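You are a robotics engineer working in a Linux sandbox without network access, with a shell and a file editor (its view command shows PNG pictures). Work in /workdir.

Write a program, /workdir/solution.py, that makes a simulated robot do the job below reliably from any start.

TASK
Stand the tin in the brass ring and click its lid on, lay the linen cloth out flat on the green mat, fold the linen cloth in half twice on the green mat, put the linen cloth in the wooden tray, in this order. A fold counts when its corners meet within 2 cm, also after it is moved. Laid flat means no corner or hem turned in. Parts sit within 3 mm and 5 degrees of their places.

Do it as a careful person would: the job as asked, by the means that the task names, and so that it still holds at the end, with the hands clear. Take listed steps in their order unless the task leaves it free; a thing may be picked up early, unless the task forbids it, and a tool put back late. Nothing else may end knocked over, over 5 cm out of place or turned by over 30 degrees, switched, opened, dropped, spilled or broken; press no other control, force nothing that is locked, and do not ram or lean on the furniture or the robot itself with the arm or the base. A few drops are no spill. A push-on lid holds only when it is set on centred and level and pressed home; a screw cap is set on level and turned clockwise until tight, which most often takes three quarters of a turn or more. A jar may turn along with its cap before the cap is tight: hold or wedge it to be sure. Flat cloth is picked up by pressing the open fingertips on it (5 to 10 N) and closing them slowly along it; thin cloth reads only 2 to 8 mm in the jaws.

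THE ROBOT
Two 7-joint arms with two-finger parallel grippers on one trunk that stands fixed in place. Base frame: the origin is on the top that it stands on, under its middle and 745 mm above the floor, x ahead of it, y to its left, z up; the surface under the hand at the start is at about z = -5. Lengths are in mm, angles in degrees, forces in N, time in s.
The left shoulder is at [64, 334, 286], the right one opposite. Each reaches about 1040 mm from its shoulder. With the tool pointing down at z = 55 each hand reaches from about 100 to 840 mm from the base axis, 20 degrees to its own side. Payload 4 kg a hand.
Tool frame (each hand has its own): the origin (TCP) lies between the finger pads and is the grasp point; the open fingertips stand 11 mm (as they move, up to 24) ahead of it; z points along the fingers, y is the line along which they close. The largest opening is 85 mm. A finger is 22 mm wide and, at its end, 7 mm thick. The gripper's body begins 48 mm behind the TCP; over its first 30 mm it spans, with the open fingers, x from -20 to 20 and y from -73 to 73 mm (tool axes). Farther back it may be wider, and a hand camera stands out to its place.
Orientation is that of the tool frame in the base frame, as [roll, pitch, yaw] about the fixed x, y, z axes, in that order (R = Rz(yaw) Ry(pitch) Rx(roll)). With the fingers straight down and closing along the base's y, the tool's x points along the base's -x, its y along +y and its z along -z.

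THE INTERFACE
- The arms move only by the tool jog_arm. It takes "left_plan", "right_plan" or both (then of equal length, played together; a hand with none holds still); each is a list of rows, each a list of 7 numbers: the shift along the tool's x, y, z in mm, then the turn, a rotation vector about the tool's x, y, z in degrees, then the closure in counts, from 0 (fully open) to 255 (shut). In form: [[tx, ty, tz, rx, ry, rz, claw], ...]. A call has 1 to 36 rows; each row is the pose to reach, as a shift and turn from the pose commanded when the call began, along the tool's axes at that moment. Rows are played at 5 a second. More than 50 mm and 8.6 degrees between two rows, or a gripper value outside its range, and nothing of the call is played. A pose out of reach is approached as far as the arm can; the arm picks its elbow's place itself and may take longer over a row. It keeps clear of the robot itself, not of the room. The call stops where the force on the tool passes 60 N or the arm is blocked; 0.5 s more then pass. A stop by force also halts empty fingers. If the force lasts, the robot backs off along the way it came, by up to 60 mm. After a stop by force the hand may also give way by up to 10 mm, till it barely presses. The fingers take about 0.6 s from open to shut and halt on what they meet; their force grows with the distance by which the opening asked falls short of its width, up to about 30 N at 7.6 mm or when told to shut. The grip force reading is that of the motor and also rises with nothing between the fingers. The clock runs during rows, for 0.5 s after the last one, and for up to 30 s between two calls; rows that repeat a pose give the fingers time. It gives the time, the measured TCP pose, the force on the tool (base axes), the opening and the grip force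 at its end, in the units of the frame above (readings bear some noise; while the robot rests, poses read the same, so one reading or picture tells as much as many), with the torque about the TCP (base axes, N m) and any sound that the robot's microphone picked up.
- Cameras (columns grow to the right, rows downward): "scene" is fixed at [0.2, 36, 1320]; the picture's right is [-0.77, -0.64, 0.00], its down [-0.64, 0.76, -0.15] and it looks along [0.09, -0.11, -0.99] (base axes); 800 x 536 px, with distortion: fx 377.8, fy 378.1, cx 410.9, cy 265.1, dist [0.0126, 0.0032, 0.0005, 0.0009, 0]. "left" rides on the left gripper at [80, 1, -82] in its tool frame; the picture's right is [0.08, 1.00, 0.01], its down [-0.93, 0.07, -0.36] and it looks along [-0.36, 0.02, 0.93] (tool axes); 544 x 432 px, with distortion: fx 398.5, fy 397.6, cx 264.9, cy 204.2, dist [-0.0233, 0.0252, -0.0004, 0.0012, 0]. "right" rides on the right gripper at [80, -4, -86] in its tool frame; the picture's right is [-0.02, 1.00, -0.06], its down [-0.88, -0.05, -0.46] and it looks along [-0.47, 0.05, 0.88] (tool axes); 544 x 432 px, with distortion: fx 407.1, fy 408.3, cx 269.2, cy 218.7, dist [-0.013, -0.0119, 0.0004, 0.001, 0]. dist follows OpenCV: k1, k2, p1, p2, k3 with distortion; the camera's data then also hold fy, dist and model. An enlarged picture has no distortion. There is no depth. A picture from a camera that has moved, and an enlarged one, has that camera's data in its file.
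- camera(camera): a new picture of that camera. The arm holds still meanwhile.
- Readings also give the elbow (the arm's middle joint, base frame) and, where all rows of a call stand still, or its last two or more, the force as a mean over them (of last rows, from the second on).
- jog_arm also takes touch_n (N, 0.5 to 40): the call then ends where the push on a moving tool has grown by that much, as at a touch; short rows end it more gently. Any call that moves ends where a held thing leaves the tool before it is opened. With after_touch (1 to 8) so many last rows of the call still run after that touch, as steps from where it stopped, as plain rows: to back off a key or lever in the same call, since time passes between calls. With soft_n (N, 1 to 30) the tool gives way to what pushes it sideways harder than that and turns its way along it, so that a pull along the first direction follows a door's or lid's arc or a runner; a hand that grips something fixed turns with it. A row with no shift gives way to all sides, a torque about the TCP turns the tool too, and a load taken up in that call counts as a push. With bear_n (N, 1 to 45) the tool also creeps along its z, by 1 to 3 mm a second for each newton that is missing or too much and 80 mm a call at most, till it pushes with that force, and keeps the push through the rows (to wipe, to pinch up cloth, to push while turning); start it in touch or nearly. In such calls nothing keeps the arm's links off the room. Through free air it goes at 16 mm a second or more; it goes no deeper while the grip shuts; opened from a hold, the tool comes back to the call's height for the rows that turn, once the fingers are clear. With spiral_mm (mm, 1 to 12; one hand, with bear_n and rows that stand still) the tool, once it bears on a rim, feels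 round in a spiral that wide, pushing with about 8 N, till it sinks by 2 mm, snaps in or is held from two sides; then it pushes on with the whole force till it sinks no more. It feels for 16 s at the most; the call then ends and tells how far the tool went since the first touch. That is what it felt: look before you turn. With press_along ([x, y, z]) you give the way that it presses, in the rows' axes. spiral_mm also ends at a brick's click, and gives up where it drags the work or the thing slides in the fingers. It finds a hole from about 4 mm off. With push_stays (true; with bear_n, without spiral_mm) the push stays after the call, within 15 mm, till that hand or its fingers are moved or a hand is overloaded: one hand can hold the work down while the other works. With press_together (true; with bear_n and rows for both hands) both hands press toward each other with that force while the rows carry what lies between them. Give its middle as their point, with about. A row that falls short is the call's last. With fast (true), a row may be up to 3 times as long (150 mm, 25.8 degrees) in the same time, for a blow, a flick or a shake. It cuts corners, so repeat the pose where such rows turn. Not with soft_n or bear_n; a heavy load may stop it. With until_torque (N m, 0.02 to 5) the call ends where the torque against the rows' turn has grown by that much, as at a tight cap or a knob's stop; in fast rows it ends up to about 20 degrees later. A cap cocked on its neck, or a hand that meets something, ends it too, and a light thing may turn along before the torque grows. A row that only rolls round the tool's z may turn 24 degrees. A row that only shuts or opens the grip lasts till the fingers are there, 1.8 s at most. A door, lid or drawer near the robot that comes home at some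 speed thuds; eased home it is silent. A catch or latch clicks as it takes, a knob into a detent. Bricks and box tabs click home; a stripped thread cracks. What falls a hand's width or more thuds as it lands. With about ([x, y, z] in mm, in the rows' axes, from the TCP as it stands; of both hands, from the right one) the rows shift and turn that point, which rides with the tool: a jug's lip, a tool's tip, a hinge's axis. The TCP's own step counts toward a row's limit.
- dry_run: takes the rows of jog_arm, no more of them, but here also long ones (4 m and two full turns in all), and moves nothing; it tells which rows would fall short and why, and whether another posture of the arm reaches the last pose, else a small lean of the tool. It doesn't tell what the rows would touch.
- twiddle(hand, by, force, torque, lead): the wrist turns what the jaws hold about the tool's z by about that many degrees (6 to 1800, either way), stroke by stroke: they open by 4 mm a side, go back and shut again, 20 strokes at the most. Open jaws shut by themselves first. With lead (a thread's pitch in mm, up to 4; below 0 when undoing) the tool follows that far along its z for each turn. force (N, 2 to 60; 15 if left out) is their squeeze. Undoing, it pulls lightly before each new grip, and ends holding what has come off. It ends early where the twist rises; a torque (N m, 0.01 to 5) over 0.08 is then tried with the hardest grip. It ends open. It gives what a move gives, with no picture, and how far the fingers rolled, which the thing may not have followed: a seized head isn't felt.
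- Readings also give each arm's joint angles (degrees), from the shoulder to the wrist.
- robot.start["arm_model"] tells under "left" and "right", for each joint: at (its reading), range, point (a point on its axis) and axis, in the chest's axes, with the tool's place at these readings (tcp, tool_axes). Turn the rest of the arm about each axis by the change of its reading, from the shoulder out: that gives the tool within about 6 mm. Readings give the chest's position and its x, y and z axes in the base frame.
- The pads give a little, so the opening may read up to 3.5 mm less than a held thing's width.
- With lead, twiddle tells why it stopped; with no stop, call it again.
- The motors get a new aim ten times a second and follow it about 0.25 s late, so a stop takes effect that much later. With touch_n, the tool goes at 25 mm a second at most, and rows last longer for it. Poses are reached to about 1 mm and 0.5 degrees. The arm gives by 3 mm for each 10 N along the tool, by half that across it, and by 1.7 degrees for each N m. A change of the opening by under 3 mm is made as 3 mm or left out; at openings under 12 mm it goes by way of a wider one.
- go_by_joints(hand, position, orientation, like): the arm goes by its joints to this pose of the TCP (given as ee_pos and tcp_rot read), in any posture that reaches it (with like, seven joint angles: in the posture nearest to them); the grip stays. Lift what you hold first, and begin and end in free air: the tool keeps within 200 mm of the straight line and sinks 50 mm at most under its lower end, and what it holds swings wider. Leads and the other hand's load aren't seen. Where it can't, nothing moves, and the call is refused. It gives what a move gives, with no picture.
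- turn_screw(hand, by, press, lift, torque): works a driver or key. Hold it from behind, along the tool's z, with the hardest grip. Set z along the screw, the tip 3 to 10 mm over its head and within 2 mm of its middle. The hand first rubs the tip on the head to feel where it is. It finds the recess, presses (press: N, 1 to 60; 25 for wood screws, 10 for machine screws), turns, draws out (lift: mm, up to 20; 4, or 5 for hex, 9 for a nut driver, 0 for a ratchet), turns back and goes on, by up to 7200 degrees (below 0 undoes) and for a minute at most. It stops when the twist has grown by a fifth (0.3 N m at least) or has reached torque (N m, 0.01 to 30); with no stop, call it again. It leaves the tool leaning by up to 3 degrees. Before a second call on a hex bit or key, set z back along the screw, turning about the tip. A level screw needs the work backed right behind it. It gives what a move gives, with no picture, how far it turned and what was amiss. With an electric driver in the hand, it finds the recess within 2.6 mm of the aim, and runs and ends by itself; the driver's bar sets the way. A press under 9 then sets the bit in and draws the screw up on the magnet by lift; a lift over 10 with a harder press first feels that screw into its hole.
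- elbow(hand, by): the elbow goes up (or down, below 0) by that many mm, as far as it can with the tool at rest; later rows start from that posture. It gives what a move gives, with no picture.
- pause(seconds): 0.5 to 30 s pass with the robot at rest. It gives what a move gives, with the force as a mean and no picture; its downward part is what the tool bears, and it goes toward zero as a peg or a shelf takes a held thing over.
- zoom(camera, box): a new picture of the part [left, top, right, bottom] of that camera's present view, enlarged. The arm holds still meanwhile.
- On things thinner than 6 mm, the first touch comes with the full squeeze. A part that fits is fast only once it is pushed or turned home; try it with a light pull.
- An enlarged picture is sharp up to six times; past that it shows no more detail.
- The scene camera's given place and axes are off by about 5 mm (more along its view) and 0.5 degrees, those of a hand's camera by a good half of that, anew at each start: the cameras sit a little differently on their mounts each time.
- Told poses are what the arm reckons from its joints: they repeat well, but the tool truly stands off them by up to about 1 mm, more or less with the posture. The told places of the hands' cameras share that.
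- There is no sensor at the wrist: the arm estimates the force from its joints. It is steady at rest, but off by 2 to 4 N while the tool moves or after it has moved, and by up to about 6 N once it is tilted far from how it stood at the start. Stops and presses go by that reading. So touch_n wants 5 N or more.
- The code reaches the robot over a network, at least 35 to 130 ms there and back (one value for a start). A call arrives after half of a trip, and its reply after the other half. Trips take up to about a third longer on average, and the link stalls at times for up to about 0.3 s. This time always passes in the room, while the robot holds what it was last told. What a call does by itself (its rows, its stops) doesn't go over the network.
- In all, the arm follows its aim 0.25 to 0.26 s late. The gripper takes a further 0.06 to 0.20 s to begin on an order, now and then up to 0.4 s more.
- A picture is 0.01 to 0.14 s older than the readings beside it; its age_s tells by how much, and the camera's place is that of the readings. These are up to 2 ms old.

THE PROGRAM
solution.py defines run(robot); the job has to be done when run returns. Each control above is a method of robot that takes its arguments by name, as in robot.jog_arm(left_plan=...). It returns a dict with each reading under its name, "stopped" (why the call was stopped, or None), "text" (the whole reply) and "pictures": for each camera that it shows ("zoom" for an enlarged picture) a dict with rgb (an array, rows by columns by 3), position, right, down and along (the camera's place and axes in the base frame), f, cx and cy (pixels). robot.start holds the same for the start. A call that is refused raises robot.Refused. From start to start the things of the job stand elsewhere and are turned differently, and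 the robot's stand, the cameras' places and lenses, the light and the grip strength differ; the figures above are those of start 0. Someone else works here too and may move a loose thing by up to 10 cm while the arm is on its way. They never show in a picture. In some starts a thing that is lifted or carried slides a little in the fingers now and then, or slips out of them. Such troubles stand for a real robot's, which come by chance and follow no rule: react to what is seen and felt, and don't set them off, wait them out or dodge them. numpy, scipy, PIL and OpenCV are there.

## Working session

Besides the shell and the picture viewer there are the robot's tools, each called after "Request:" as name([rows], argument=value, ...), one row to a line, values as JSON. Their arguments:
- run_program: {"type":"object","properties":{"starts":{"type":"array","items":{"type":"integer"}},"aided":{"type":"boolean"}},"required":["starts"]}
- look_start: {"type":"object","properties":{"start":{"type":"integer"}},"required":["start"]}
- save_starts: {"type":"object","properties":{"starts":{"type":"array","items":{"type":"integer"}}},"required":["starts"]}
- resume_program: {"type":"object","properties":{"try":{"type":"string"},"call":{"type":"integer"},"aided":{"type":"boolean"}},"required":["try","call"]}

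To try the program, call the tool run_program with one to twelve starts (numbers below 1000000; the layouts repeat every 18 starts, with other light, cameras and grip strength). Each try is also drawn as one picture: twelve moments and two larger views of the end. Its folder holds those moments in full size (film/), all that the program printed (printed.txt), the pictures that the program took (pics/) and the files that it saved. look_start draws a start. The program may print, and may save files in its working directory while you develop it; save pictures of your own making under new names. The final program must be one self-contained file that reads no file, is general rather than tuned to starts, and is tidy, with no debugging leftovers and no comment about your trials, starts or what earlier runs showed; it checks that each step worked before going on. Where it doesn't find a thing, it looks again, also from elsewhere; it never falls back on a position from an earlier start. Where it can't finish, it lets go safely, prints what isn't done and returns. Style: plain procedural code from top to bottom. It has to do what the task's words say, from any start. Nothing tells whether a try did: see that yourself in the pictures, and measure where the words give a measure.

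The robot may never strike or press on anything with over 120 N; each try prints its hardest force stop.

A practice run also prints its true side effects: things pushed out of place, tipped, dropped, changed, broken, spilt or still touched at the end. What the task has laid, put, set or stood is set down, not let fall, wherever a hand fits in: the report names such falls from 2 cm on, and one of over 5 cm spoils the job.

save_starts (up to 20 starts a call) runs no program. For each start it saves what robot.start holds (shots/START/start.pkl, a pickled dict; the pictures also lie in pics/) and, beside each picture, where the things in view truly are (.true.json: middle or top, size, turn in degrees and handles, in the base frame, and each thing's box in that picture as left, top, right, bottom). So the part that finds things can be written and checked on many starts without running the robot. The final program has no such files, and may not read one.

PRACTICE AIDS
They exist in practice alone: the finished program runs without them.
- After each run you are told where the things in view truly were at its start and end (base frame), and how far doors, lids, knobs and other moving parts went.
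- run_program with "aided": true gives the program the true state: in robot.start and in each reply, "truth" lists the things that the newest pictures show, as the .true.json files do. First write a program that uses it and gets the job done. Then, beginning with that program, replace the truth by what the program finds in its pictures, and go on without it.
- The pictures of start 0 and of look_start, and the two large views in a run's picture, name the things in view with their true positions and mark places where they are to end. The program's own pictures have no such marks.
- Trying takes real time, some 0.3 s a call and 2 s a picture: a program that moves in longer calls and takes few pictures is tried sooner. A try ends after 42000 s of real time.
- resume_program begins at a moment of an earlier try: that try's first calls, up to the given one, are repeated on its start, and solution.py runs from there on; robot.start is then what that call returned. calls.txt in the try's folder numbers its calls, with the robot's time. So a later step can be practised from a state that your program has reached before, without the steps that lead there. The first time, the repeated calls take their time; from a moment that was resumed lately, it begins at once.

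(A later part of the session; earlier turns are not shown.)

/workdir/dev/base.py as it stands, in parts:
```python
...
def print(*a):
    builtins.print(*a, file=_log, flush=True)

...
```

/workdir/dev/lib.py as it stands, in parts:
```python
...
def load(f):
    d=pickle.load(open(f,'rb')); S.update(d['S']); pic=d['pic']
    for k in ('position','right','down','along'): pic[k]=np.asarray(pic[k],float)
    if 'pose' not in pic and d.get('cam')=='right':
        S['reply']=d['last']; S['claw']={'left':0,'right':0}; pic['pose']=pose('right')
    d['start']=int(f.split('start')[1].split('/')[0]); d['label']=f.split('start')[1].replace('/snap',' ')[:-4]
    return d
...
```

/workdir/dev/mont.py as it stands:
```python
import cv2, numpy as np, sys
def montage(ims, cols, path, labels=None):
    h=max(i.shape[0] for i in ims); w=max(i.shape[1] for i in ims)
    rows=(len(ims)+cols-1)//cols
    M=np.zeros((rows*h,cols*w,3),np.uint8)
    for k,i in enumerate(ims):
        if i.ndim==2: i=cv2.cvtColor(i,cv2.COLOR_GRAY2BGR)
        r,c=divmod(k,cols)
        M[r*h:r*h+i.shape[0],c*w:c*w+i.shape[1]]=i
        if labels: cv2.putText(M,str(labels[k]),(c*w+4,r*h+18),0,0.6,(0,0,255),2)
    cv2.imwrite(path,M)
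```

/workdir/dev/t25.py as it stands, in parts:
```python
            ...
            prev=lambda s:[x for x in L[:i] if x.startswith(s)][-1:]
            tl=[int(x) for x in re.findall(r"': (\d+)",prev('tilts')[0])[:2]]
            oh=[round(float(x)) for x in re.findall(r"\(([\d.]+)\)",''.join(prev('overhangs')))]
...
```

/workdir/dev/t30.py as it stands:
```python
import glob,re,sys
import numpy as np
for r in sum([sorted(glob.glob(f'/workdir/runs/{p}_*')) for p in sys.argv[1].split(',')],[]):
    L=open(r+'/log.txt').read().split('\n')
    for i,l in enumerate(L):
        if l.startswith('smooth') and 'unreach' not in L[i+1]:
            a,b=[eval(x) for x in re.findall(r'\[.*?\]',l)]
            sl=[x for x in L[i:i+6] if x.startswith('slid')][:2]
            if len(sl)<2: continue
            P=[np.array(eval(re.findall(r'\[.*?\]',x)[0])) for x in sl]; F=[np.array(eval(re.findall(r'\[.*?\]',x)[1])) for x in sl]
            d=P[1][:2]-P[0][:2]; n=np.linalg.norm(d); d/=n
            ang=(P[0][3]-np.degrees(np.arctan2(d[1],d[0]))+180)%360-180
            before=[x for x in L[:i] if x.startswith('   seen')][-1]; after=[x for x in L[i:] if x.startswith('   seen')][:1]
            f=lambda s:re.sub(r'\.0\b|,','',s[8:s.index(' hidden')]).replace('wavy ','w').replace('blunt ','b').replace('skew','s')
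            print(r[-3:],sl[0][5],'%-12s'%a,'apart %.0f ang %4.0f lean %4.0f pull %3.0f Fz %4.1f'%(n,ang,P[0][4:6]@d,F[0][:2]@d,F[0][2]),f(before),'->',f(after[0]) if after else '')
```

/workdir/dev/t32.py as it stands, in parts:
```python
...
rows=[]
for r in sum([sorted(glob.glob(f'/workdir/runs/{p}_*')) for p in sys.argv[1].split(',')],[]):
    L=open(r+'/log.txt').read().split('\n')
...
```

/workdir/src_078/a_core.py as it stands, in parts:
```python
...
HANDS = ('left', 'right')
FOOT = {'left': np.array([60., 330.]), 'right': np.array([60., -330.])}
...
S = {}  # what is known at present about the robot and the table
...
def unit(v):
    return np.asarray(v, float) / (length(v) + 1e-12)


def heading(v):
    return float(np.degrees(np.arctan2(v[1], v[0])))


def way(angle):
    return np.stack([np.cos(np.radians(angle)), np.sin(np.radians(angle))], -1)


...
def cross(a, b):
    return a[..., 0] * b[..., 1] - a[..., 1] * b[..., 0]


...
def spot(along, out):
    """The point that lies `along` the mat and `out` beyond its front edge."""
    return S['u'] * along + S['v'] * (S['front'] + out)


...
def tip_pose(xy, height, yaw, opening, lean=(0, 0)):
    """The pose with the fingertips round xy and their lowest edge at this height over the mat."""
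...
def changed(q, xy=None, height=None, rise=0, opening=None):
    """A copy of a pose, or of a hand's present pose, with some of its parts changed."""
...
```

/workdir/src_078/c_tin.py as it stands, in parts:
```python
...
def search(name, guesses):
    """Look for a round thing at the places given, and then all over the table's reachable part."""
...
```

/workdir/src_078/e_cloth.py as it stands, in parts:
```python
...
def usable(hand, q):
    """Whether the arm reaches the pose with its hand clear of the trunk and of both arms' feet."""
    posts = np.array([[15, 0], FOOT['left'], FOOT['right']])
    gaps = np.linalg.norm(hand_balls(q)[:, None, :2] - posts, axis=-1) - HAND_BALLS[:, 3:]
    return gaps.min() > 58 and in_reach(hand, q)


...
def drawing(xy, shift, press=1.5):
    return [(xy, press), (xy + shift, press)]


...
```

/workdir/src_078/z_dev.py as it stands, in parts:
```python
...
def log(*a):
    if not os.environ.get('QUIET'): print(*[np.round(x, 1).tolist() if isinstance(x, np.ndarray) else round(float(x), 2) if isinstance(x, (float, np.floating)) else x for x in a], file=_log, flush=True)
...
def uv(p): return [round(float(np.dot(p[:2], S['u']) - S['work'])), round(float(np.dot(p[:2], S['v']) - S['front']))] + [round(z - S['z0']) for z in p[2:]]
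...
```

```bash
cd /workdir/dev; cat raw2.py; grep -n "^tilts" -A12 ../runs/078_start168/log.txt | cut -c1-200 | head -60; ls ../runs/078_start168/pics | head -100 | tr '\n' ' '
```

```text
import os; os.environ['QUIET']='1'
from lib import *
# usage: raw2.py '053_start114:33,34 ...' cols W ; raw snaps with true corners
ims=[]; W=int(sys.argv[3])
for part in sys.argv[1].split():
    r,idx=part.split(':')
    for i in idx.split(','):
        d=load(f'/workdir/runs/{r}/snap{int(i):02d}.pkl'); pic=d['pic']; im=pic['rgb'][...,::-1].copy(); T=truth('linen cloth')
        for k,p in enumerate(T['own_corners'] if T else []):
            cv2.circle(im,tuple(np.int32(project(pic,p))),3,[(0,0,255),(0,140,255),(255,0,255),(255,0,0)][k],1)
        im=cv2.resize(im,(W,int(W*im.shape[0]/im.shape[1])),interpolation=cv2.INTER_AREA); cv2.putText(im,d['label'],(2,12),0,.42,(0,0,255),1); ims.append(im)
montage(ims,int(sys.argv[2]),'/workdir/out/m1.png')
189:tilts {'left': 60, 'right': 17} {'left': 14, 'right': 0}
190-under l t 739.3 rt 1028 call 301 [403.1, 167.2, 32.4, 150.7, -22.0, -57.0, 45.0] F [1.5, 0.3, 0.6] w 70.3 0.2 J [-14, 62, -3, 104, -50, 68, 83]
191-under r t 739.3 rt 1028 call 301 [517.3, 99.5, 10.4, 142.8, -10.4, -13.4, 139.5] F [1.5, -2.2, -1.2] w 38.4 0.1 J [45, 77, 2, 26, 0, 94, -81]
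192-CLOTH 0.5 top 14 [[91, -302, 4], [84, -302, 0], [82, 28, 10], [88, 31, 12]]
193-CLOTH 0.5 top 14 [[91, -302, 4], [84, -302, 0], [82, 28, 10], [88, 31, 12]]
194-taken l t 744.5 rt 1046 call 304 [415.9, 185.4, 8.1, 151.3, -22.2, -57.3, 255.0] F [-0.2, -3.8, 5.6] w 2.4 35.8 J [-15, 66, -2, 99, -48, 70, 83]
195-taken r t 744.5 rt 1046 call 304 [506.2, 84.4, 21.1, 142.7, -10.5, -13.4, 255.0] F [-0.2, -1.3, -1.7] w 0.0 28.0 J [44, 72, 2, 36, 0, 88, -81]
196-CLOTH 0.5 top 15 [[93, -300, 4], [84, -302, 0], [81, 28, 12], [87, 32, 15]]
197-CLOTH 0.5 top 15 [[93, -300, 4], [84, -302, 0], [81, 28, 12], [87, 32, 15]]
198-MISHAP the cloth slipped out of a hand
199-put down l t 744.5 rt 1048 call 306 [415.9, 185.4, 8.1, 151.3, -22.2, -57.3, 255.0] F [-0.2, -3.8, 5.6] w 2.4 35.8 J [-15, 66, -2, 99, -48, 70, 83]
200-put down r t 744.5 rt 1048 call 306 [506.2, 84.4, 21.1, 142.7, -10.5, -13.4, 255.0] F [-0.2, -1.3, -1.7] w 0.0 28.0 J [44, 72, 2, 36, 0, 88, -81]
201-  snap 39 cloth call 318 t 774.6
--
342:tilts {'left': 60, 'right': 17} {'left': 14, 'right': 0}
343-under l t 1494.3 rt 2457 call 595 [406.0, 163.8, 33.0, 151.0, -21.9, -57.0, 45.0] F [2.8, -0.6, 1.4] w 70.3 0.0 J [-13, 62, -3, 103, -50, 68, 83]
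344-under r t 1494.3 rt 2457 call 595 [522.4, 94.8, 10.8, 142.6, -10.2, -13.7, 139.5] F [-0.2, -1.3, -1.4] w 38.4 0.0 J [44, 78, 2, 25, 1, 94, -81]
345-CLOTH 0.51 top 15 [[89, -303, 9], [83, -301, 5], [80, 30, 12], [81, 28, 14]]
346-CLOTH 0.51 top 15 [[89, -303, 9], [83, -301, 5], [80, 30, 12], [81, 28, 14]]
347-taken l t 1499.5 rt 2473 call 598 [419.0, 183.7, 8.2, 150.9, -22.3, -57.4, 255.0] F [0.4, -2.0, 6.5] w 1.9 35.6 J [-15, 66, -3, 98, -48, 70, 83]
348-taken r t 1499.5 rt 2473 call 598 [510.0, 81.0, 20.2, 142.6, -10.2, -13.3, 255.0] F [0.8, -0.7, -2.5] w 0.0 27.5 J [44, 72, 2, 37, 1, 88, -81]
349-CLOTH 0.51 top 15 [[91, -299, 8], [84, -300, 5], [78, 31, 13], [80, 31, 14]]
350-CLOTH 0.51 top 15 [[91, -299, 8], [84, -300, 5], [78, 31, 13], [80, 31, 14]]
351-MISHAP the cloth slipped out of a hand
352-put down l t 1499.5 rt 2474 call 600 [419.0, 183.7, 8.2, 150.9, -22.3, -57.4, 255.0] F [0.4, -2.0, 6.5] w 1.9 35.6 J [-15, 66, -3, 98, -48, 70, 83]
353-put down r t 1499.5 rt 2474 call 600 [510.0, 81.0, 20.2, 142.6, -10.2, -13.3, 255.0] F [0.8, -0.7, -2.5] w 0.0 27.5 J [44, 72, 2, 37, 1, 88, -81]
354-  snap 55 cloth call 612 t 1529.8
--
525:tilts {'left': 60, 'right': 17} {'left': 14, 'right': 0}
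526-under l t 2381.6 rt 3754 call 943 [403.3, 167.0, 31.1, 150.5, -22.1, -56.7, 45.0] F [-0.1, -2.3, 1.2] w 70.3 0.1 J [-14, 62, -3, 104, -50, 68, 84]
527-under r t 2381.6 rt 3754 call 943 [518.9, 96.2, 10.2, 142.4, -10.1, -13.6, 139.5] F [-0.1, -0.5, -1.5] w 38.4 0.0 J [45, 77, 3, 27, 0, 93, -81]
528-CLOTH 0.52 top 12 [[89, -307, 2], [85, -301, 1], [76, 28, 11], [89, 25, 12]]
529-CLOTH 0.52 top 12 [[89, -307, 2], [85, -301, 1], [76, 28, 11], [89, 25, 12]]
530-taken l t 2386.8 rt 3768 call 946 [416.2, 187.2, 5.6, 151.1, -22.1, -56.8, 255.0] F [-0.1, -1.4, 2.4] w 1.9 36.1 J [-15, 66, -2, 99, -48, 69, 83]
531-taken r t 2386.8 rt 3768 call 946 [507.6, 82.1, 23.1, 143.0, -10.1, -13.4, 255.0] F [0.5, -0.7, 0.5] w 1.7 36.0 J [45, 71, 3, 37, 0, 88, -80]
532-CLOTH 0.52 top 19 [[90, -306, 2], [85, -301, 1], [76, 31, 10], [88, 29, 10]]
533-CLOTH 0.52 top 19 [[90, -306, 2], [85, -301, 1], [76, 31, 10], [88, 29, 10]]
534-over l t 2395.7 rt 3796 call 950 [217.6, -72.2, 28.6, 143.1, 11.4, -8.9, 255.0] F [-1.0, -2.0, 4.6] w 1.9 35.9 J [87, 38, 17, 122, -10, 10, -28]
535-over r t 2395.7 rt 3796 call 950 [341.3, -133.7, 27.9, 143.0, -0.2, -0.5, 255.0] F [0.6, -1.9, 4.4] w 1.7 36.1 J [35, 34, 0, 126, 1, 20, -73]
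536-CLOTH 0.25 top 32 [[89, -310, 4], [83, -303, 0], [78, -290, 30], [90, -291, 28]]
537-CLOTH 0.25 top 32 [[89, -310, 4], [83, -303, 0], [78, -290, 30], [90, -291, 28]]
--
553:tilts {'left': 60, 'right': 20} {'right': 14, 'left': 28}
554-under l t 2466.8 rt 3872 call 976 [361.8, 198.7, 32.5, 159.1, -6.2, -63.7, 45.0] F [0.6, -1.8, 2.6] w 70.3 0.2 J [-27, 62, -4, 120, -59, 60, 106]
555-under r t 2466.8 rt 3872 call 976 [474.5, 122.1, 11.5, 145.1, -0.5, -24.2, 137.6] F [0.1, -0.3, -0.9] w 40.3 0.0 J [54, 77, 2, 28, 12, 94, -90]
556-CLOTH 0.26 top 17 [[132, 25, 12], [125, 19, 7], [138, 13, 9], [140, 21, 11]]
557-CLOTH 0.26 top 17 [[132, 25, 12], [125, 19, 7], [138, 13, 9], [140, 21, 11]]
558-taken l t 2472.5 rt 3891 call 979 [372.7, 218.2, 9.3, 159.1, -6.7, -64.3, 255.0] F [-0.6, -3.1, 10.7] w 2.4 35.4 J [-28, 66, -3, 115, -57, 62, 104]
559-taken r t 2472.5 rt 3891 call 979 [462.6, 109.5, 23.2, 145.6, -0.6, -24.4, 255.0] F [1.4, 0.7, -1.7] w 2.9 36.1 J [55, 73, 2, 37, 12, 91, -90]
560-CLOTH 0.24 top 22 [[132, 25, 12], [124, 17, 7], [137, 15, 7], [141, 22, 10]]
561-CLOTH 0.24 top 22 [[132, 25, 12], [124, 17, 7], [137, 15, 7], [141, 22, 10]]
562-hung l t 2477.1 rt 3913 call 982 [396.4, 98.2, 208.1, 149.2, 9.4, -34.8, 255.0] F [1.0, -1.7, 0.8] w 2.4 35.4 J [3, 13, -9, 127, -56, 37, 64]
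563-hung r t 2477.1 rt 3913 call 982 [486.5, -9.2, 188.2, 142.7, 11.2, -8.8, 255.0] F [-1.0, 0.5, -1.6] w 2.9 36.0 J [46, 35, 2, 82, 15, 62, -89]
564-CLOTH 0.07 top 206 [[40, -51, 206], [34, -54, 198], [46, -56, 196], [50, -53, 202]]
565-in tray l t 2488.7 rt 3974 call 986 [712.9, -139.8, 31.3, 144.0, 5.9, -36.8, 255.0] F [-2.2, -1.0, 6.7] w 2.9 35.6 J [24, 73, -2, 43, -39, 49, 34]
000_left.json 000_left.png 000_right.json 000_right.png 000_scene.json 000_scene.png 002_scene.json 002_scene.png 013_right.json 013_right.png 015_right.json 015_right.png 018_right.json 018_right.png 021_right.json 021_right.png 024_right.json 024_right.png 026_right.json 026_right.png 029_right.json 029_right.png 031_right.json 031_right.png 034_right.json 034_right.png 036_right.json 036_right.png 039_right.json 039_right.png 041_right.json 041_right.png 043_right.json 043_right.png 047_right.json 047_right.png 060_right.json 060_right.png 062_right.json 062_right.png 065_right.json 065_right.png 069_right.json 069_right.png 082_right.json 082_right.png 084_right.json 084_right.png 097_right.json 097_right.png 1006_right.json 1006_right.png 1013_right.json 1013_right.png 1014_left.json 1014_left.png 1016_right.json 1016_right.png 1017_left.json 1017_left.png 1020_right.json 1020_right.png 1021_left.json 1021_left.png 1028_right.json 1028_right.png 1038_right.json 1038_right.png 1040_right.json 1040_right.png 1046_right.json 1046_right.png 1047_left.json 1047_left.png 1049_right.json 1049_right.png 1050_left.json 1050_left.png 1052_scene.json 1052_scene.png 1053_zoom.json 1053_zoom.png 1056_left.json 1056_left.png 1063_right.json 1063_right.png 108_right.json 108_right.png 111_right.json 111_right.png 113_right.json 113_right.png 127_right.json 127_right.png 154_right.json 154_right.png 177_right.json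 177_right.png 199_right.json 199_right.png 
```

```bash
cd /workdir/dev; cat > pk.py <<'E'
# pk.py runs cam(s) W cols : peeks under/taken/over for every edge grip
import glob,sys,re,cv2,os
from mont import montage
ims=[]
for r in sum([sorted(glob.glob(f'/workdir/runs/{p}')) for p in sys.argv[1].split(',')],[]):
    L=open(r+'/log.txt').read().split('\n'); tags=sys.argv[5].split(',') if len(sys.argv)>5 else ['under','taken']
    names=sorted(os.listdir(r+'/pics'),key=lambda f:int(f.split('_')[0]))
    for i,l in enumerate(L):
        if l.startswith('tilts'): tl=re.findall(r"': (\d+)",l)[:2]
        if l.split()[:1] and l.split()[0] in tags and l.split()[1]==sys.argv[2][0]:
            n=int(l.split(' call ')[1].split()[0])
            f=[x for x in names if x.endswith(sys.argv[2]+'.png') and int(x.split('_')[0])>n][0]
            im=cv2.imread(f'{r}/pics/{f}'); W=int(sys.argv[3]); im=cv2.resize(im,(W,W*432//544),interpolation=cv2.INTER_AREA)
            cv2.putText(im,r[-3:]+' '+l.split()[0]+' %s w %s'%(tl,re.search(r' w (\S+)',l)[1]),(2,12),0,.45,(0,0,255),1); ims.append(im)
montage(ims,int(sys.argv[4]),'/workdir/out/m1.png')
E
python3 pk.py '078*165,078*168,078*162' right 400 4
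```

```text
(no output)
```

View /workdir/out/m1.png

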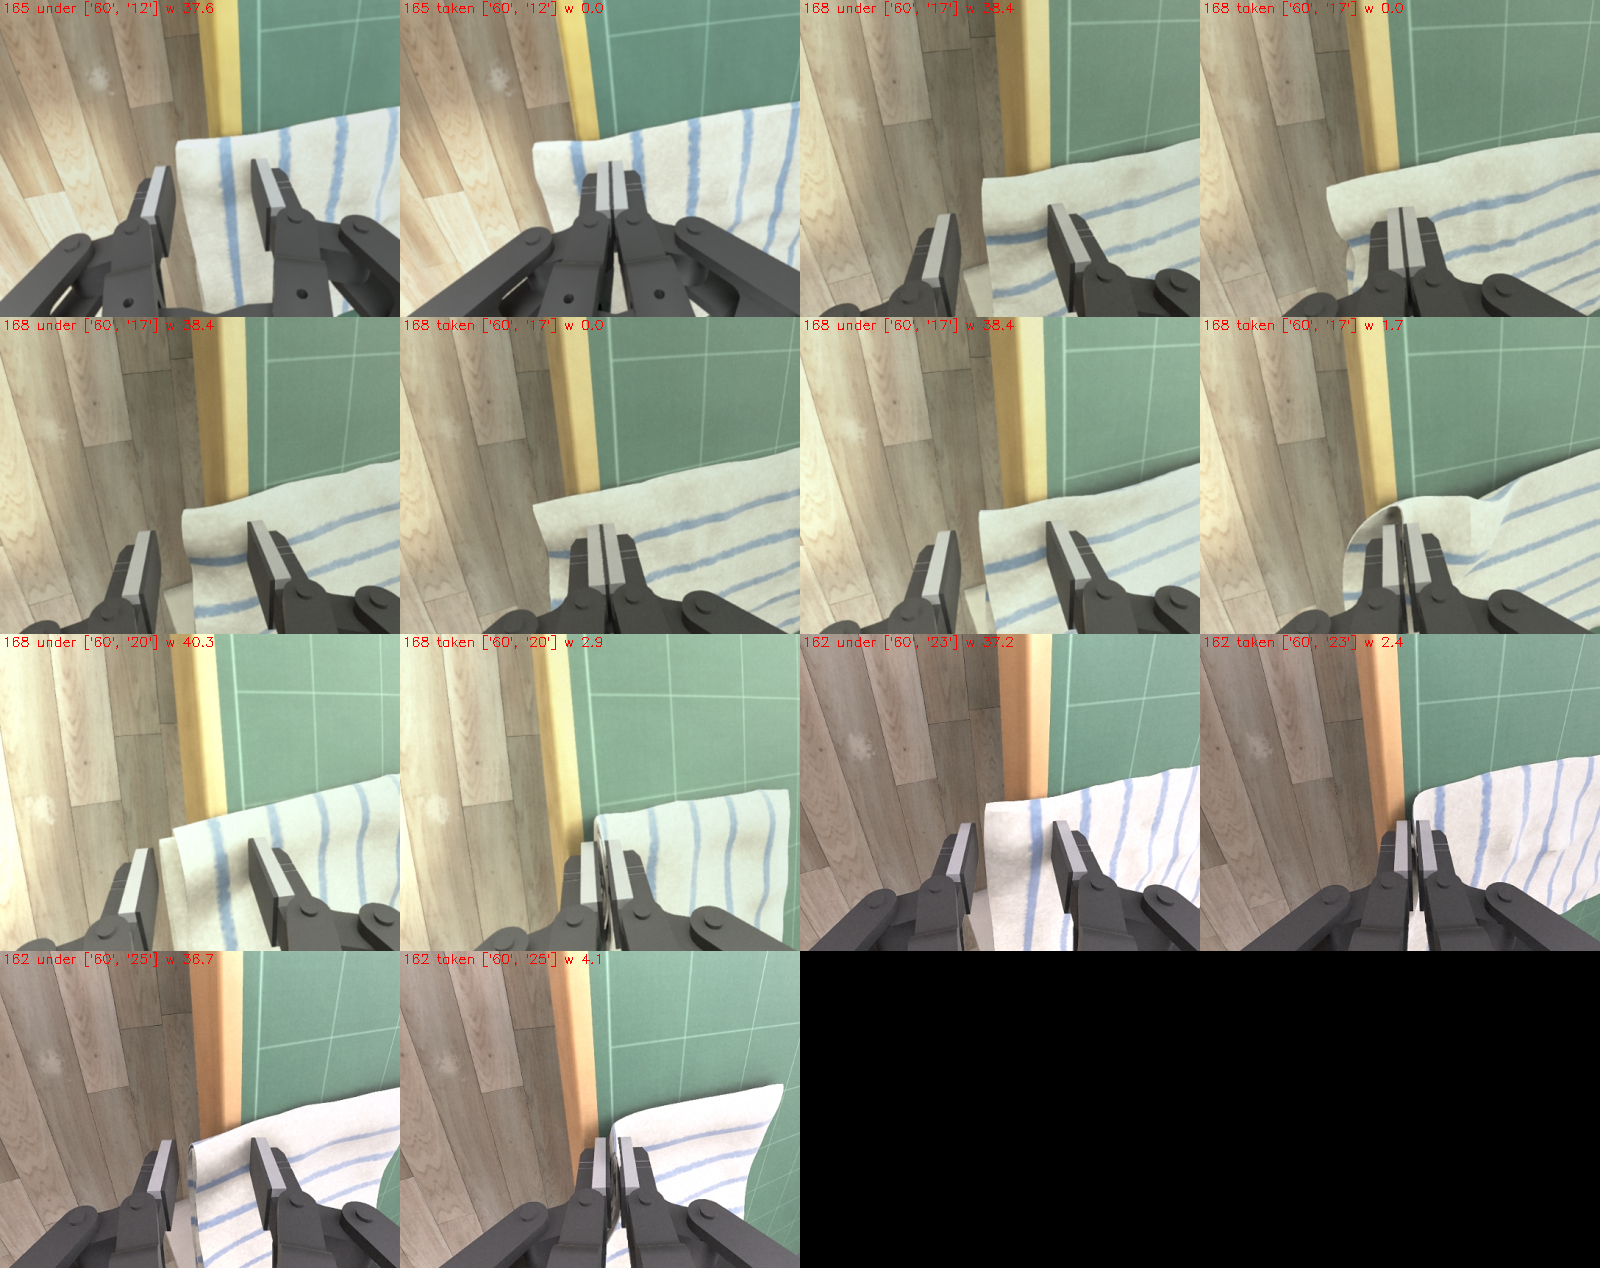

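```bash
cd /workdir/dev; cat > pk.py <<'E'
# pk.py runs cam W cols [tags]: peeks under/taken/over for every edge grip
import glob,sys,re,cv2,os
from mont import montage
ims=[]
for r in sum([sorted(glob.glob(f'/workdir/runs/{p}')) for p in sys.argv[1].split(',')],[]):
    L=open(r+'/log.txt').read().split('\n'); tags=sys.argv[5].split(',') if len(sys.argv)>5 else ['under','taken']
    names=sorted([f for f in os.listdir(r+'/pics') if f.endswith('png') and not f.startswith('000')],key=lambda f:int(f.split('_')[0]))
    lefts=[k for k,f in enumerate(names) if f.endswith('left.png')]; j=-1
    for i,l in enumerate(L):
        if l.startswith('tilts'): tl=re.findall(r"': (\d+)",l)[:2]
        if l.startswith(('under l','taken l','over l','in tray l')): j+=1
        w=l.replace('in tray','tray').split()
        if w[:1] and w[0] in tags and w[1]==sys.argv[2][0]:
            f=names[lefts[j]-(sys.argv[2]=='right')]
            im=cv2.imread(f'{r}/pics/{f}'); W=int(sys.argv[3]); im=cv2.resize(im,(W,W*432//544),interpolation=cv2.INTER_AREA)
            cv2.putText(im,r[-3:]+' '+w[0]+' %s w %s'%(tl,re.search(r' w (\S+)',l)[1]),(2,12),0,.45,(0,0,255),1); ims.append(im)
montage(ims,int(sys.argv[4]),'/workdir/out/m1.png')
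E
python3 pk.py '078*165,078*168,078*162' right 400 4
```

```text
(no output)
```

View /workdir/out/m1.png

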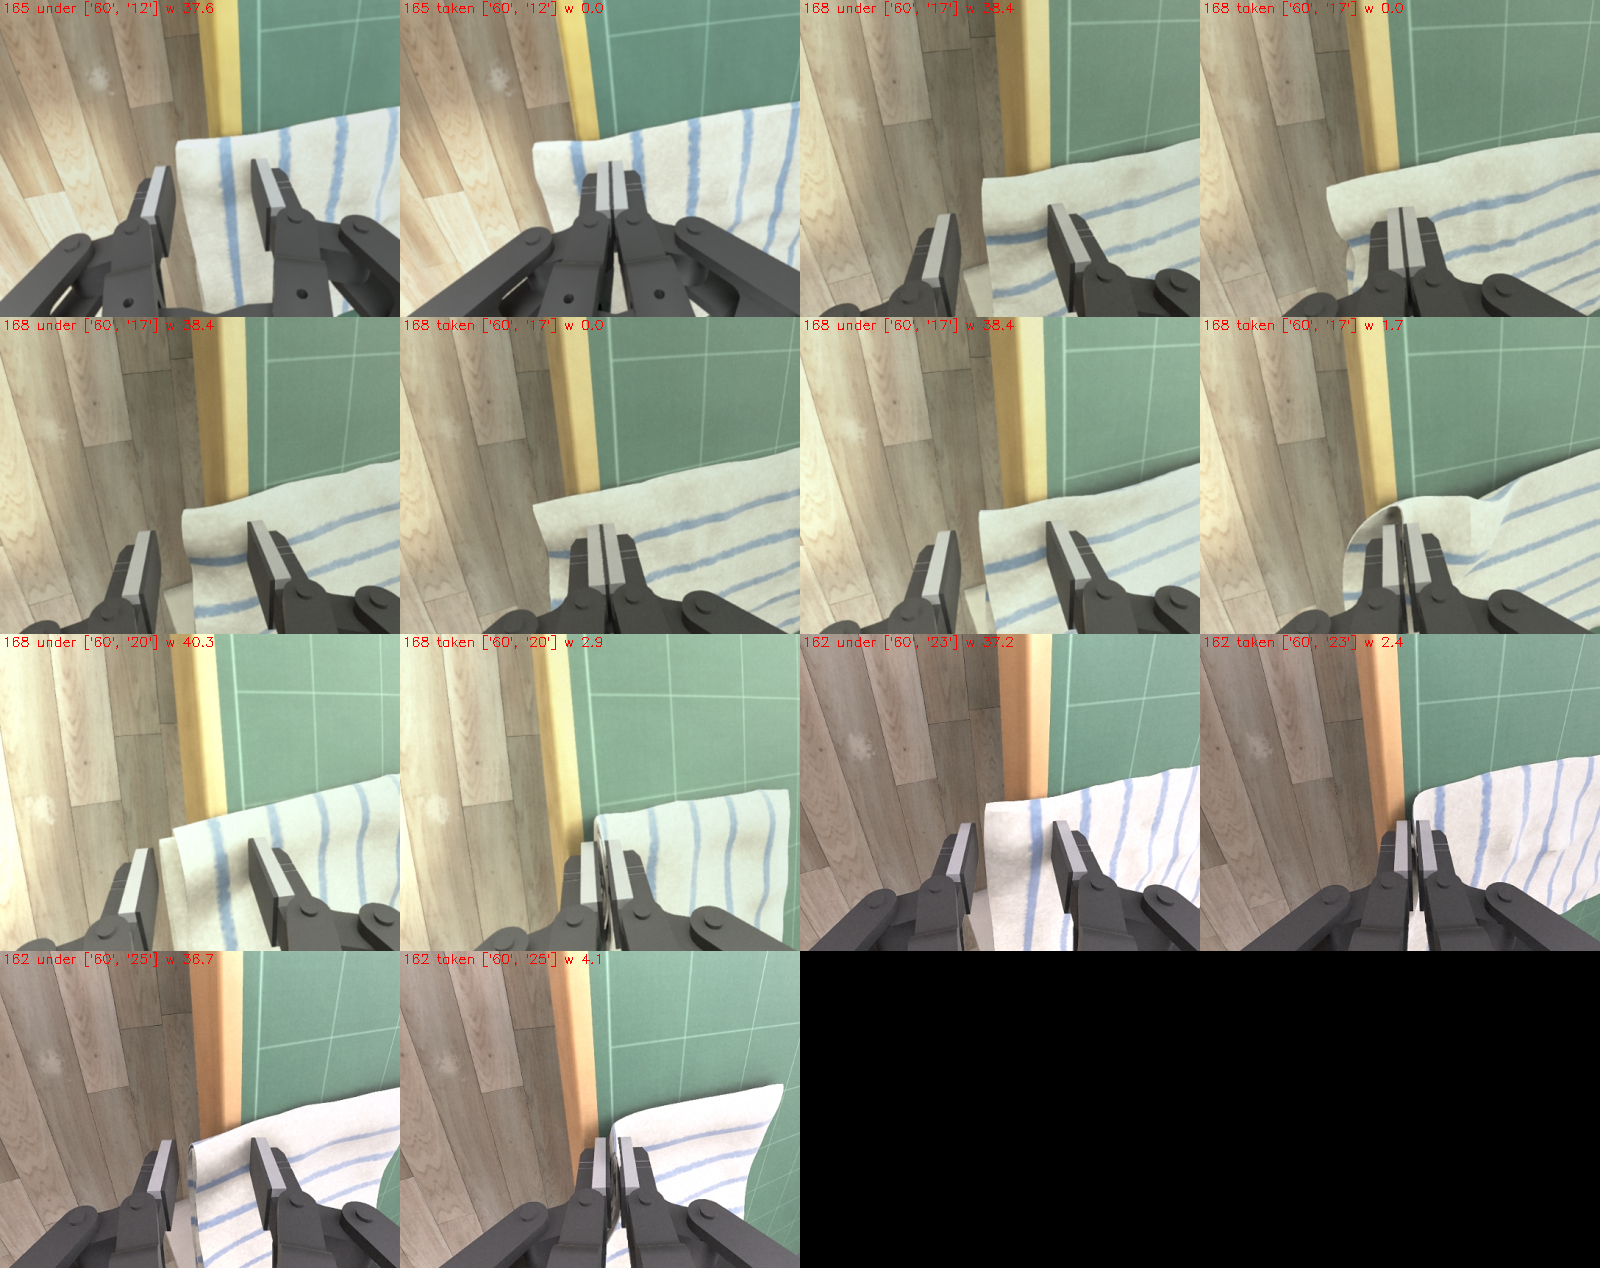

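```bash
cd /workdir/dev; python3 pk.py '078*179,078*177,078*162,078*145,078*174' right 380 5 taken,over
```

```text
(no output)
```

View /workdir/out/m1.png

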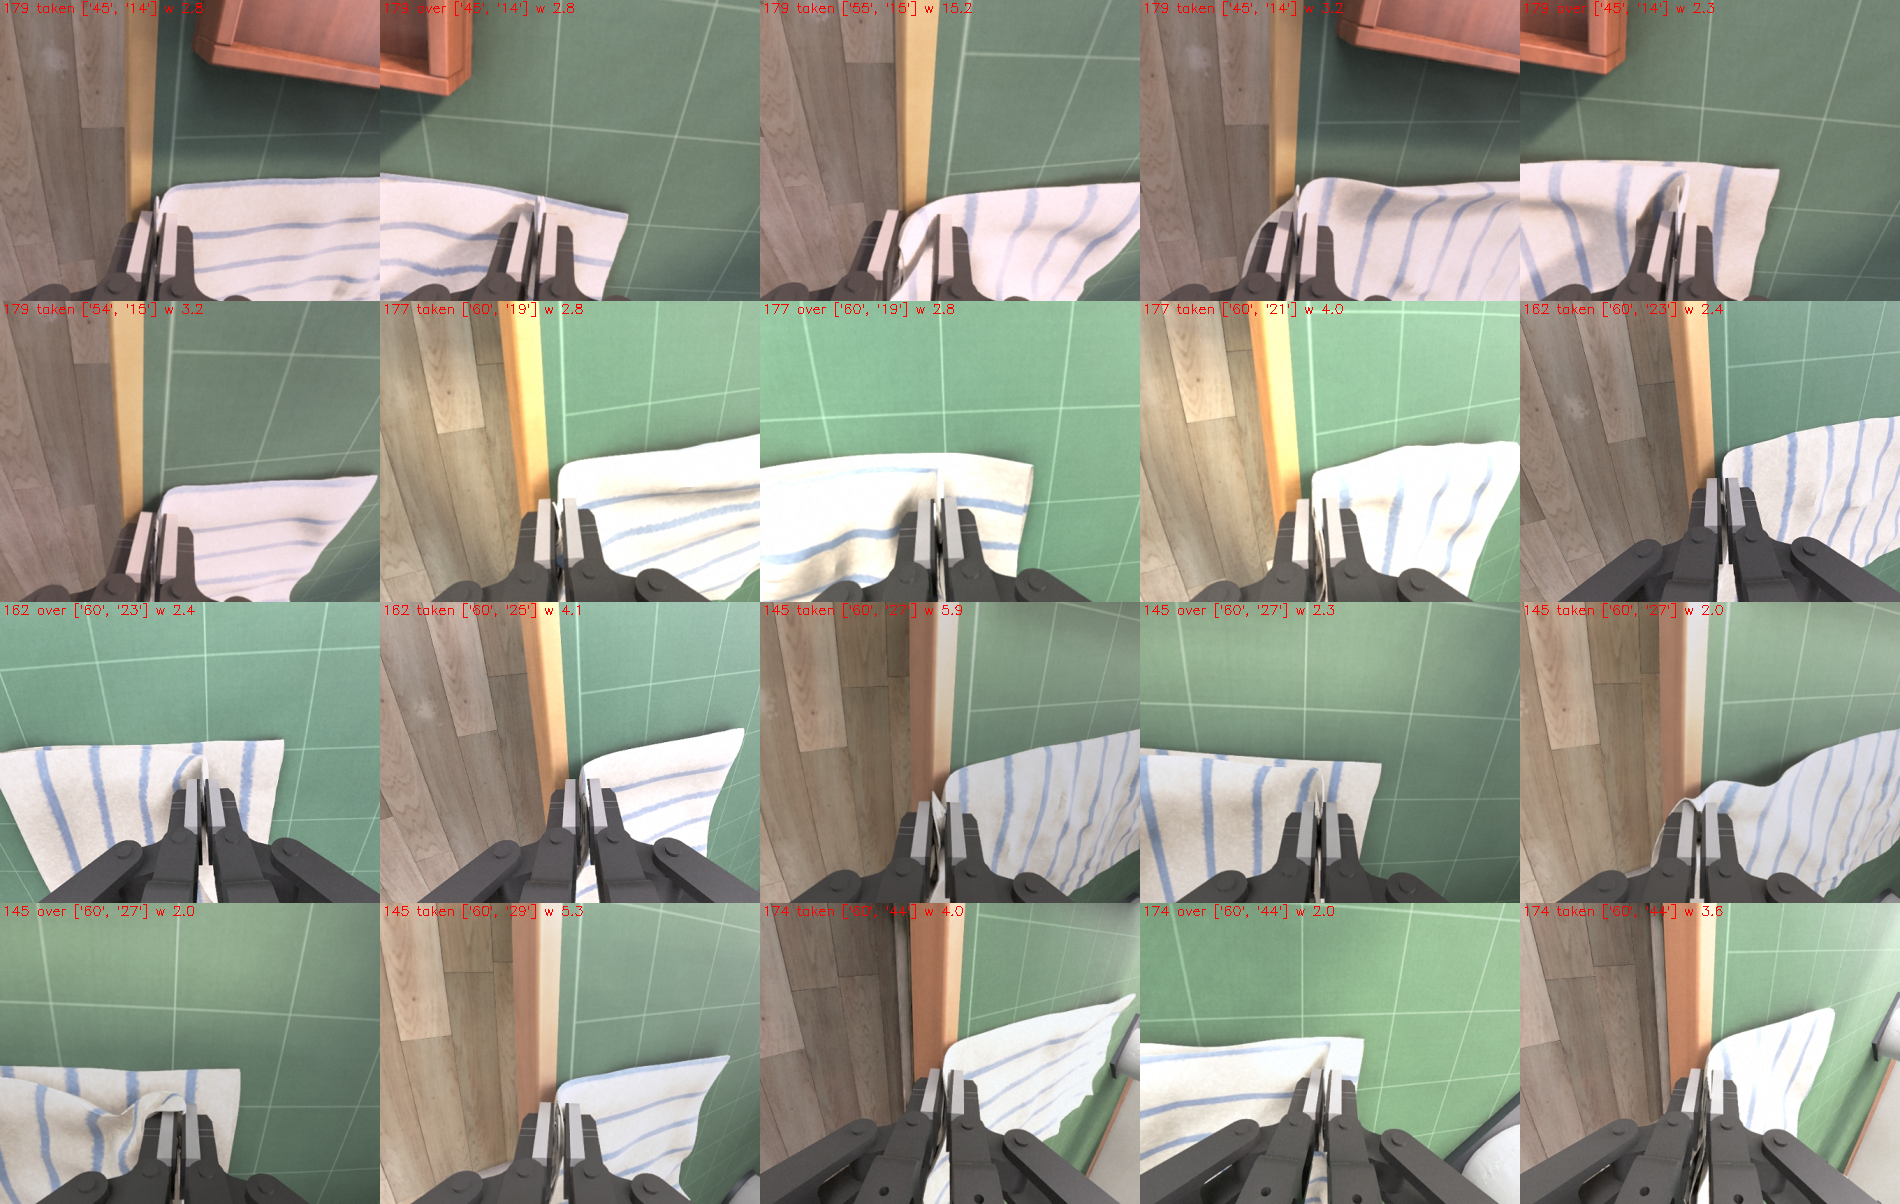

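```bash
cd /workdir/dev; cat > t33.py <<'E'
import os; os.environ['QUIET']='1'
from lib import *
import lib
def ways(hand, path):
    for yaw in heading(S['u']) + 90 * np.arange(-2, 3):
        if path[0][1] < 1 and abs(way(yaw) @ unit(path[1][0] - path[0][0])) > .7: continue
        for slant in sorted(range(-24, 25, 3), key=abs):
            poses = [tip_pose(xy, -press, yaw, 0, unit(path[0][0] - FOOT[hand]) * slant) for xy, press in [(path[0][0], 0), *path]]
            if all(usable(hand, changed(q, rise=up)) for q in poses for up in (0, 40)):
                yield poses; break
for st in (172,170,175,145,179):
    load(f'/workdir/runs/078_start{st}/snap30.pkl')
    C=np.array([spot(S['work']+a,o) for a,o in((168,-16),(168,-353),(-168,-353),(-168,-16))]); nm=['FL','RL','RR','FR']
    print(st,'feet',uv(FOOT['left']),uv(FOOT['right']),uv(np.array([15,0.])))
    for end,step in product(range(4),(1,3)):
        other=(end+step)%4; along=unit(C[other]-C[end]); corner=C[end]+17*way(heading(along)+90)*np.sign(cross(along,C.mean(0)-C[end]))
        paths=drawing(corner+along*95,-along*112,.3),drawing(corner+along*280,0,6); s=''
        for hands in permutations(HANDS):
            W=[list(ways(h,p)) for h,p in zip(hands,paths)]
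            ok=[p for p in (dict(zip(hands,b)) for b in product(*W)) if all(map(arms_apart,p['left'],p['right']))]
            s+='  stroke by %-5s %d hold %d ok %d'%(hands[0],len(W[0]),len(W[1]),len(ok))
        print('  ',nm[end],'from',nm[other],s)
E
python3 t33.py; python3 t30.py 078 | tail -30
```

```text
172 feet [514, -78] [-36, -442] [264, -297]
   FL from RL   stroke by left  1 hold 0 ok 0  stroke by right 2 hold 3 ok 0
   FL from FR   stroke by left  2 hold 3 ok 4  stroke by right 1 hold 3 ok 0
   RL from RR   stroke by left  0 hold 4 ok 0  stroke by right 0 hold 3 ok 0
   RL from FL   stroke by left  1 hold 3 ok 0  stroke by right 0 hold 3 ok 0
   RR from FR   stroke by left  1 hold 4 ok 0  stroke by right 2 hold 3 ok 0
   RR from RL   stroke by left  1 hold 0 ok 0  stroke by right 0 hold 4 ok 0
   FR from FL   stroke by left  2 hold 3 ok 0  stroke by right 1 hold 3 ok 2
   FR from RR   stroke by left  1 hold 4 ok 0  stroke by right 2 hold 4 ok 0
170 feet [575, -102] [25, -467] [325, -322]
   FL from RL   stroke by left  1 hold 2 ok 1  stroke by right 2 hold 4 ok 0
   FL from FR   stroke by left  2 hold 4 ok 6  stroke by right 1 hold 3 ok 0
   RL from RR   stroke by left  1 hold 4 ok 0  stroke by right 1 hold 4 ok 0
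   RL from FL   stroke by left  2 hold 3 ok 0  stroke by right 1 hold 3 ok 0
   RR from FR   stroke by left  2 hold 4 ok 0  stroke by right 2 hold 3 ok 4
   RR from RL   stroke by left  1 hold 3 ok 0  stroke by right 2 hold 4 ok 6
   FR from FL   stroke by left  2 hold 3 ok 0  stroke by right 2 hold 3 ok 4
   FR from RR   stroke by left  1 hold 4 ok 3  stroke by right 2 hold 4 ok 0
175 feet [553, -98] [3, -463] [303, -318]
   FL from RL   stroke by left  1 hold 2 ok 1  stroke by right 2 hold 4 ok 0
   FL from FR   stroke by left  2 hold 4 ok 6  stroke by right 1 hold 3 ok 0
   RL from RR   stroke by left  1 hold 4 ok 0  stroke by right 0 hold 4 ok 0
   RL from FL   stroke by left  2 hold 3 ok 0  stroke by right 0 hold 3 ok 0
   RR from FR   stroke by left  2 hold 4 ok 0  stroke by right 2 hold 3 ok 0
   RR from RL   stroke by left  1 hold 2 ok 0  stroke by right 2 hold 4 ok 6
   FR from FL   stroke by left  2 hold 3 ok 0  stroke by right 1 hold 3 ok 2
   FR from RR   stroke by left  1 hold 4 ok 3  stroke by right 2 hold 4 ok 0
145 feet [462, -87] [-15, -543] [255, -347]
   FL from RL   stroke by left  1 hold 2 ok 1  stroke by right 2 hold 3 ok 0
   FL from FR   stroke by left  2 hold 3 ok 4  stroke by right 1 hold 3 ok 0
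   RL from RR   stroke by left  0 hold 4 ok 0  stroke by right 0 hold 4 ok 0
   RL from FL   stroke by left  1 hold 3 ok 0  stroke by right 0 hold 3 ok 0
   RR from FR   stroke by left  2 hold 4 ok 0  stroke by right 2 hold 3 ok 4
   RR from RL   stroke by left  2 hold 2 ok 0  stroke by right 2 hold 4 ok 4
   FR from FL   stroke by left  2 hold 3 ok 0  stroke by right 1 hold 3 ok 2
   FR from RR   stroke by left  1 hold 4 ok 3  stroke by right 2 hold 4 ok 0
179 feet [411, -479] [-235, -616] [97, -592]
   FL from RL   stroke by left  2 hold 3 ok 0  stroke by right 2 hold 4 ok 0
   FL from FR   stroke by left  2 hold 3 ok 4  stroke by right 1 hold 4 ok 0
   RL from RR   stroke by left  2 hold 3 ok 4  stroke by right 1 hold 4 ok 0
   RL from FL   stroke by left  2 hold 3 ok 0  stroke by right 2 hold 4 ok 0
   RR from FR   stroke by left  2 hold 3 ok 0  stroke by right 2 hold 4 ok 0
   RR from RL   stroke by left  2 hold 3 ok 0  stroke by right 1 hold 4 ok 3
   FR from FL   stroke by left  2 hold 3 ok 0  stroke by right 1 hold 4 ok 3
   FR from RR   stroke by left  2 hold 3 ok 4  stroke by right 2 hold 4 ok 0
175 l [-165, -13]  apart 295 ang  -91 lean   -0 pull   0 Fz  0.2 [337 324 326 335] s 6 17 w9.5 b15.1 -> [338 323 335 337] s 5 10 w6.9 b8.3
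175 r [-167, -347] apart 298 ang   88 lean   11 pull   1 Fz  2.1 [338 323 335 337] s 5 10 w6.9 b8.3 -> [318 335 331 334] s 9 7 w7.2 b8.4
175 r [-169, -9]   apart 296 ang   86 lean   -0 pull   1 Fz  0.6 [318 335 331 334] s 9 7 w7.2 b8.4 -> [319 333 329 340] s 7 4 w6.6 b7.3
175 r [-192, -347] apart 293 ang   87 lean   -9 pull   1 Fz  0.6 [319 333 329 340] s 7 4 w6.6 b7.3 -> [318 331 331 340] s 8 6 w7.5 b7.7
175 l [-169, -18]  apart 295 ang  -90 lean   -0 pull  -2 Fz  0.6 [338 324 334 338] s 10 17 w12.1 b7.5 -> [337 324 334 338] s 9 15 w11.9 b7.5
175 r [-170, -18]  apart 296 ang   90 lean   -0 pull   1 Fz  0.0 [337 324 334 338] s 9 15 w11.9 b7.5 -> [337 324 333 342] s 8 14 w11.8 b7.3
175 r [-169, -351] apart 296 ang   89 lean   11 pull   4 Fz  5.7 [337 324 333 342] s 8 14 w11.8 b7.3 -> [334 329 332 335] s 6 10 w7 b7.2
175 l [-167, -12]  apart 295 ang  -91 lean    0 pull  -2 Fz  0.7 [339 334 329 337] s 1 11 w8.9 b11.5 -> [339 333 334 340] s -0 6 w6 b7.7
175 r [-168, -11]  apart 296 ang   90 lean    0 pull   2 Fz -0.2 [339 333 334 340] s -0 6 w6 b7.7 -> [339 334 335 341] s -2 4 w6 b6.3
175 l [173, -17]   apart 296 ang  -90 lean    0 pull  -1 Fz -0.2 [321 335 339 329] s 1 -7 w10.5 b14.8 -> [331 335 340 332] s 2 1 w4.6 b6.6
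175 l [171, -15]   apart 297 ang  -90 lean   -0 pull   1 Fz  1.0 [331 335 340 332] s 2 1 w4.6 b6.6 -> [328 334 339 340] s 4 6 w5 b4.7
177 r [-185, -371] apart 296 ang   90 lean    0 pull   0 Fz  0.4 [323 335 332 326] s -17 -14 w4.3 b5.4 -> [323 335 335 327] s -18 -15 w4.4 b5.3
177 l [159, -365]  apart 298 ang   91 lean    0 pull  -1 Fz  0.8 [323 335 335 327] s -18 -15 w4.4 b5.3 -> [324 340 330 328] s -21 -21 w4.6 b6.2
177 r [-184, -371] apart 294 ang   91 lean    2 pull  -1 Fz  0.8 [324 340 330 328] s -21 -21 w4.6 b6.2 -> [322 335 332 328] s -26 -30 w6.1 b9.1
177 r [-196, -38]  apart 295 ang   88 lean   -0 pull  -0 Fz  1.2 [322 335 332 328] s -26 -30 w6.1 b9.1 -> [321 328 338 337] s -27 -34 w6.3 b9.3
177 l [125, -44]   apart 295 ang  -86 lean   -0 pull   3 Fz -1.2 [321 328 338 337] s -27 -34 w6.3 b9.3 -> [336 330 337 326] s -24 -29 w6.9 b8.9
177 l [117, -27]   apart 297 ang  -88 lean   -0 pull  -1 Fz -1.4 [336 330 337 326] s -24 -29 w6.9 b8.9 -> [329 333 334 336] s -24 -28 w6.2 b7.6
177 r [-180, -361] apart 295 ang   93 lean   -0 pull  -1 Fz  0.2 [332 339 340 335] s -3 -8 w6.4 b6.7 -> [329 339 339 336] s -4 -9 w5.9 b5.9
177 r [-180, -364] apart 297 ang   93 lean   -0 pull  -1 Fz -0.3 [329 339 339 336] s -4 -9 w5.9 b5.9 -> [330 338 342 335] s -2 -7 w5.8 b5.5
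177 l [148, -30]   apart 297 ang  -88 lean   -0 pull   5 Fz  0.2 [327 332 329 333] s -1 -5 w6.4 b4 -> [332 331 327 331] s 1 -5 w6.6 b4.2
177 r [-181, -365] apart 297 ang   91 lean   -0 pull  -0 Fz  1.0 [332 331 327 331] s 1 -5 w6.6 b4.2 -> [328 332 332 331] s 3 -4 w6.1 b5
179 l [-175, -38]  apart 296 ang  -89 lean   -1 pull   1 Fz  0.0 [296 335 299 327] s 3 5 w3 b6.5 -> [297 336 304 325] s 3 1 w2.8 b5.1
179 r [-169, -339] apart 297 ang  -90 lean    0 pull   2 Fz -0.7 [297 336 304 325] s 3 1 w2.8 b5.1 -> [336 333 327 324] s -4 -17 w9.1 b9.7
179 r [-166, -376] apart 295 ang   91 lean   -2 pull  -2 Fz -0.9 [336 333 327 324] s -4 -17 w9.1 b9.7 -> [332 338 330 327] s -5 -18 w6.4 b9.6
179 l [155, -37]   apart 298 ang  -90 lean   -0 pull   2 Fz -0.8 [332 338 330 327] s -5 -18 w6.4 b9.6 -> [326 338 330 340] s -3 -14 w7.4 b9.3
179 r [-175, -354] apart 296 ang  -90 lean   -3 pull   2 Fz -0.6 [341 339 331 335] s -2 -14 w5.9 b8.7 -> [342 339 333 334] s -1 -14 w5.8 b8.1
179 r [-174, -355] apart 296 ang   90 lean   -0 pull  -1 Fz -0.1 [342 339 333 334] s -1 -14 w5.8 b8.1 -> [340 341 334 334] s -0 -11 w5.4 b6.2
179 l [166, -6]    apart 296 ang  -87 lean    0 pull   1 Fz  0.3 [336 315 339 328] s 17 9 w8 b9.1 -> [327 316 337 341] s 19 11 w5 b7.5
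179 r [-155, -363] apart 297 ang   94 lean   -0 pull   0 Fz -1.4 [327 316 337 341] s 19 11 w5 b7.5 -> [323 337 328 335] s 19 14 w5.7 b5.1
179 r [-175, -356] apart 297 ang  -91 lean   -3 pull   2 Fz -0.5 [323 337 328 335] s 19 14 w5.7 b5.1 -> [324 330 338 334] s 21 15 w3.8 b5.4
```

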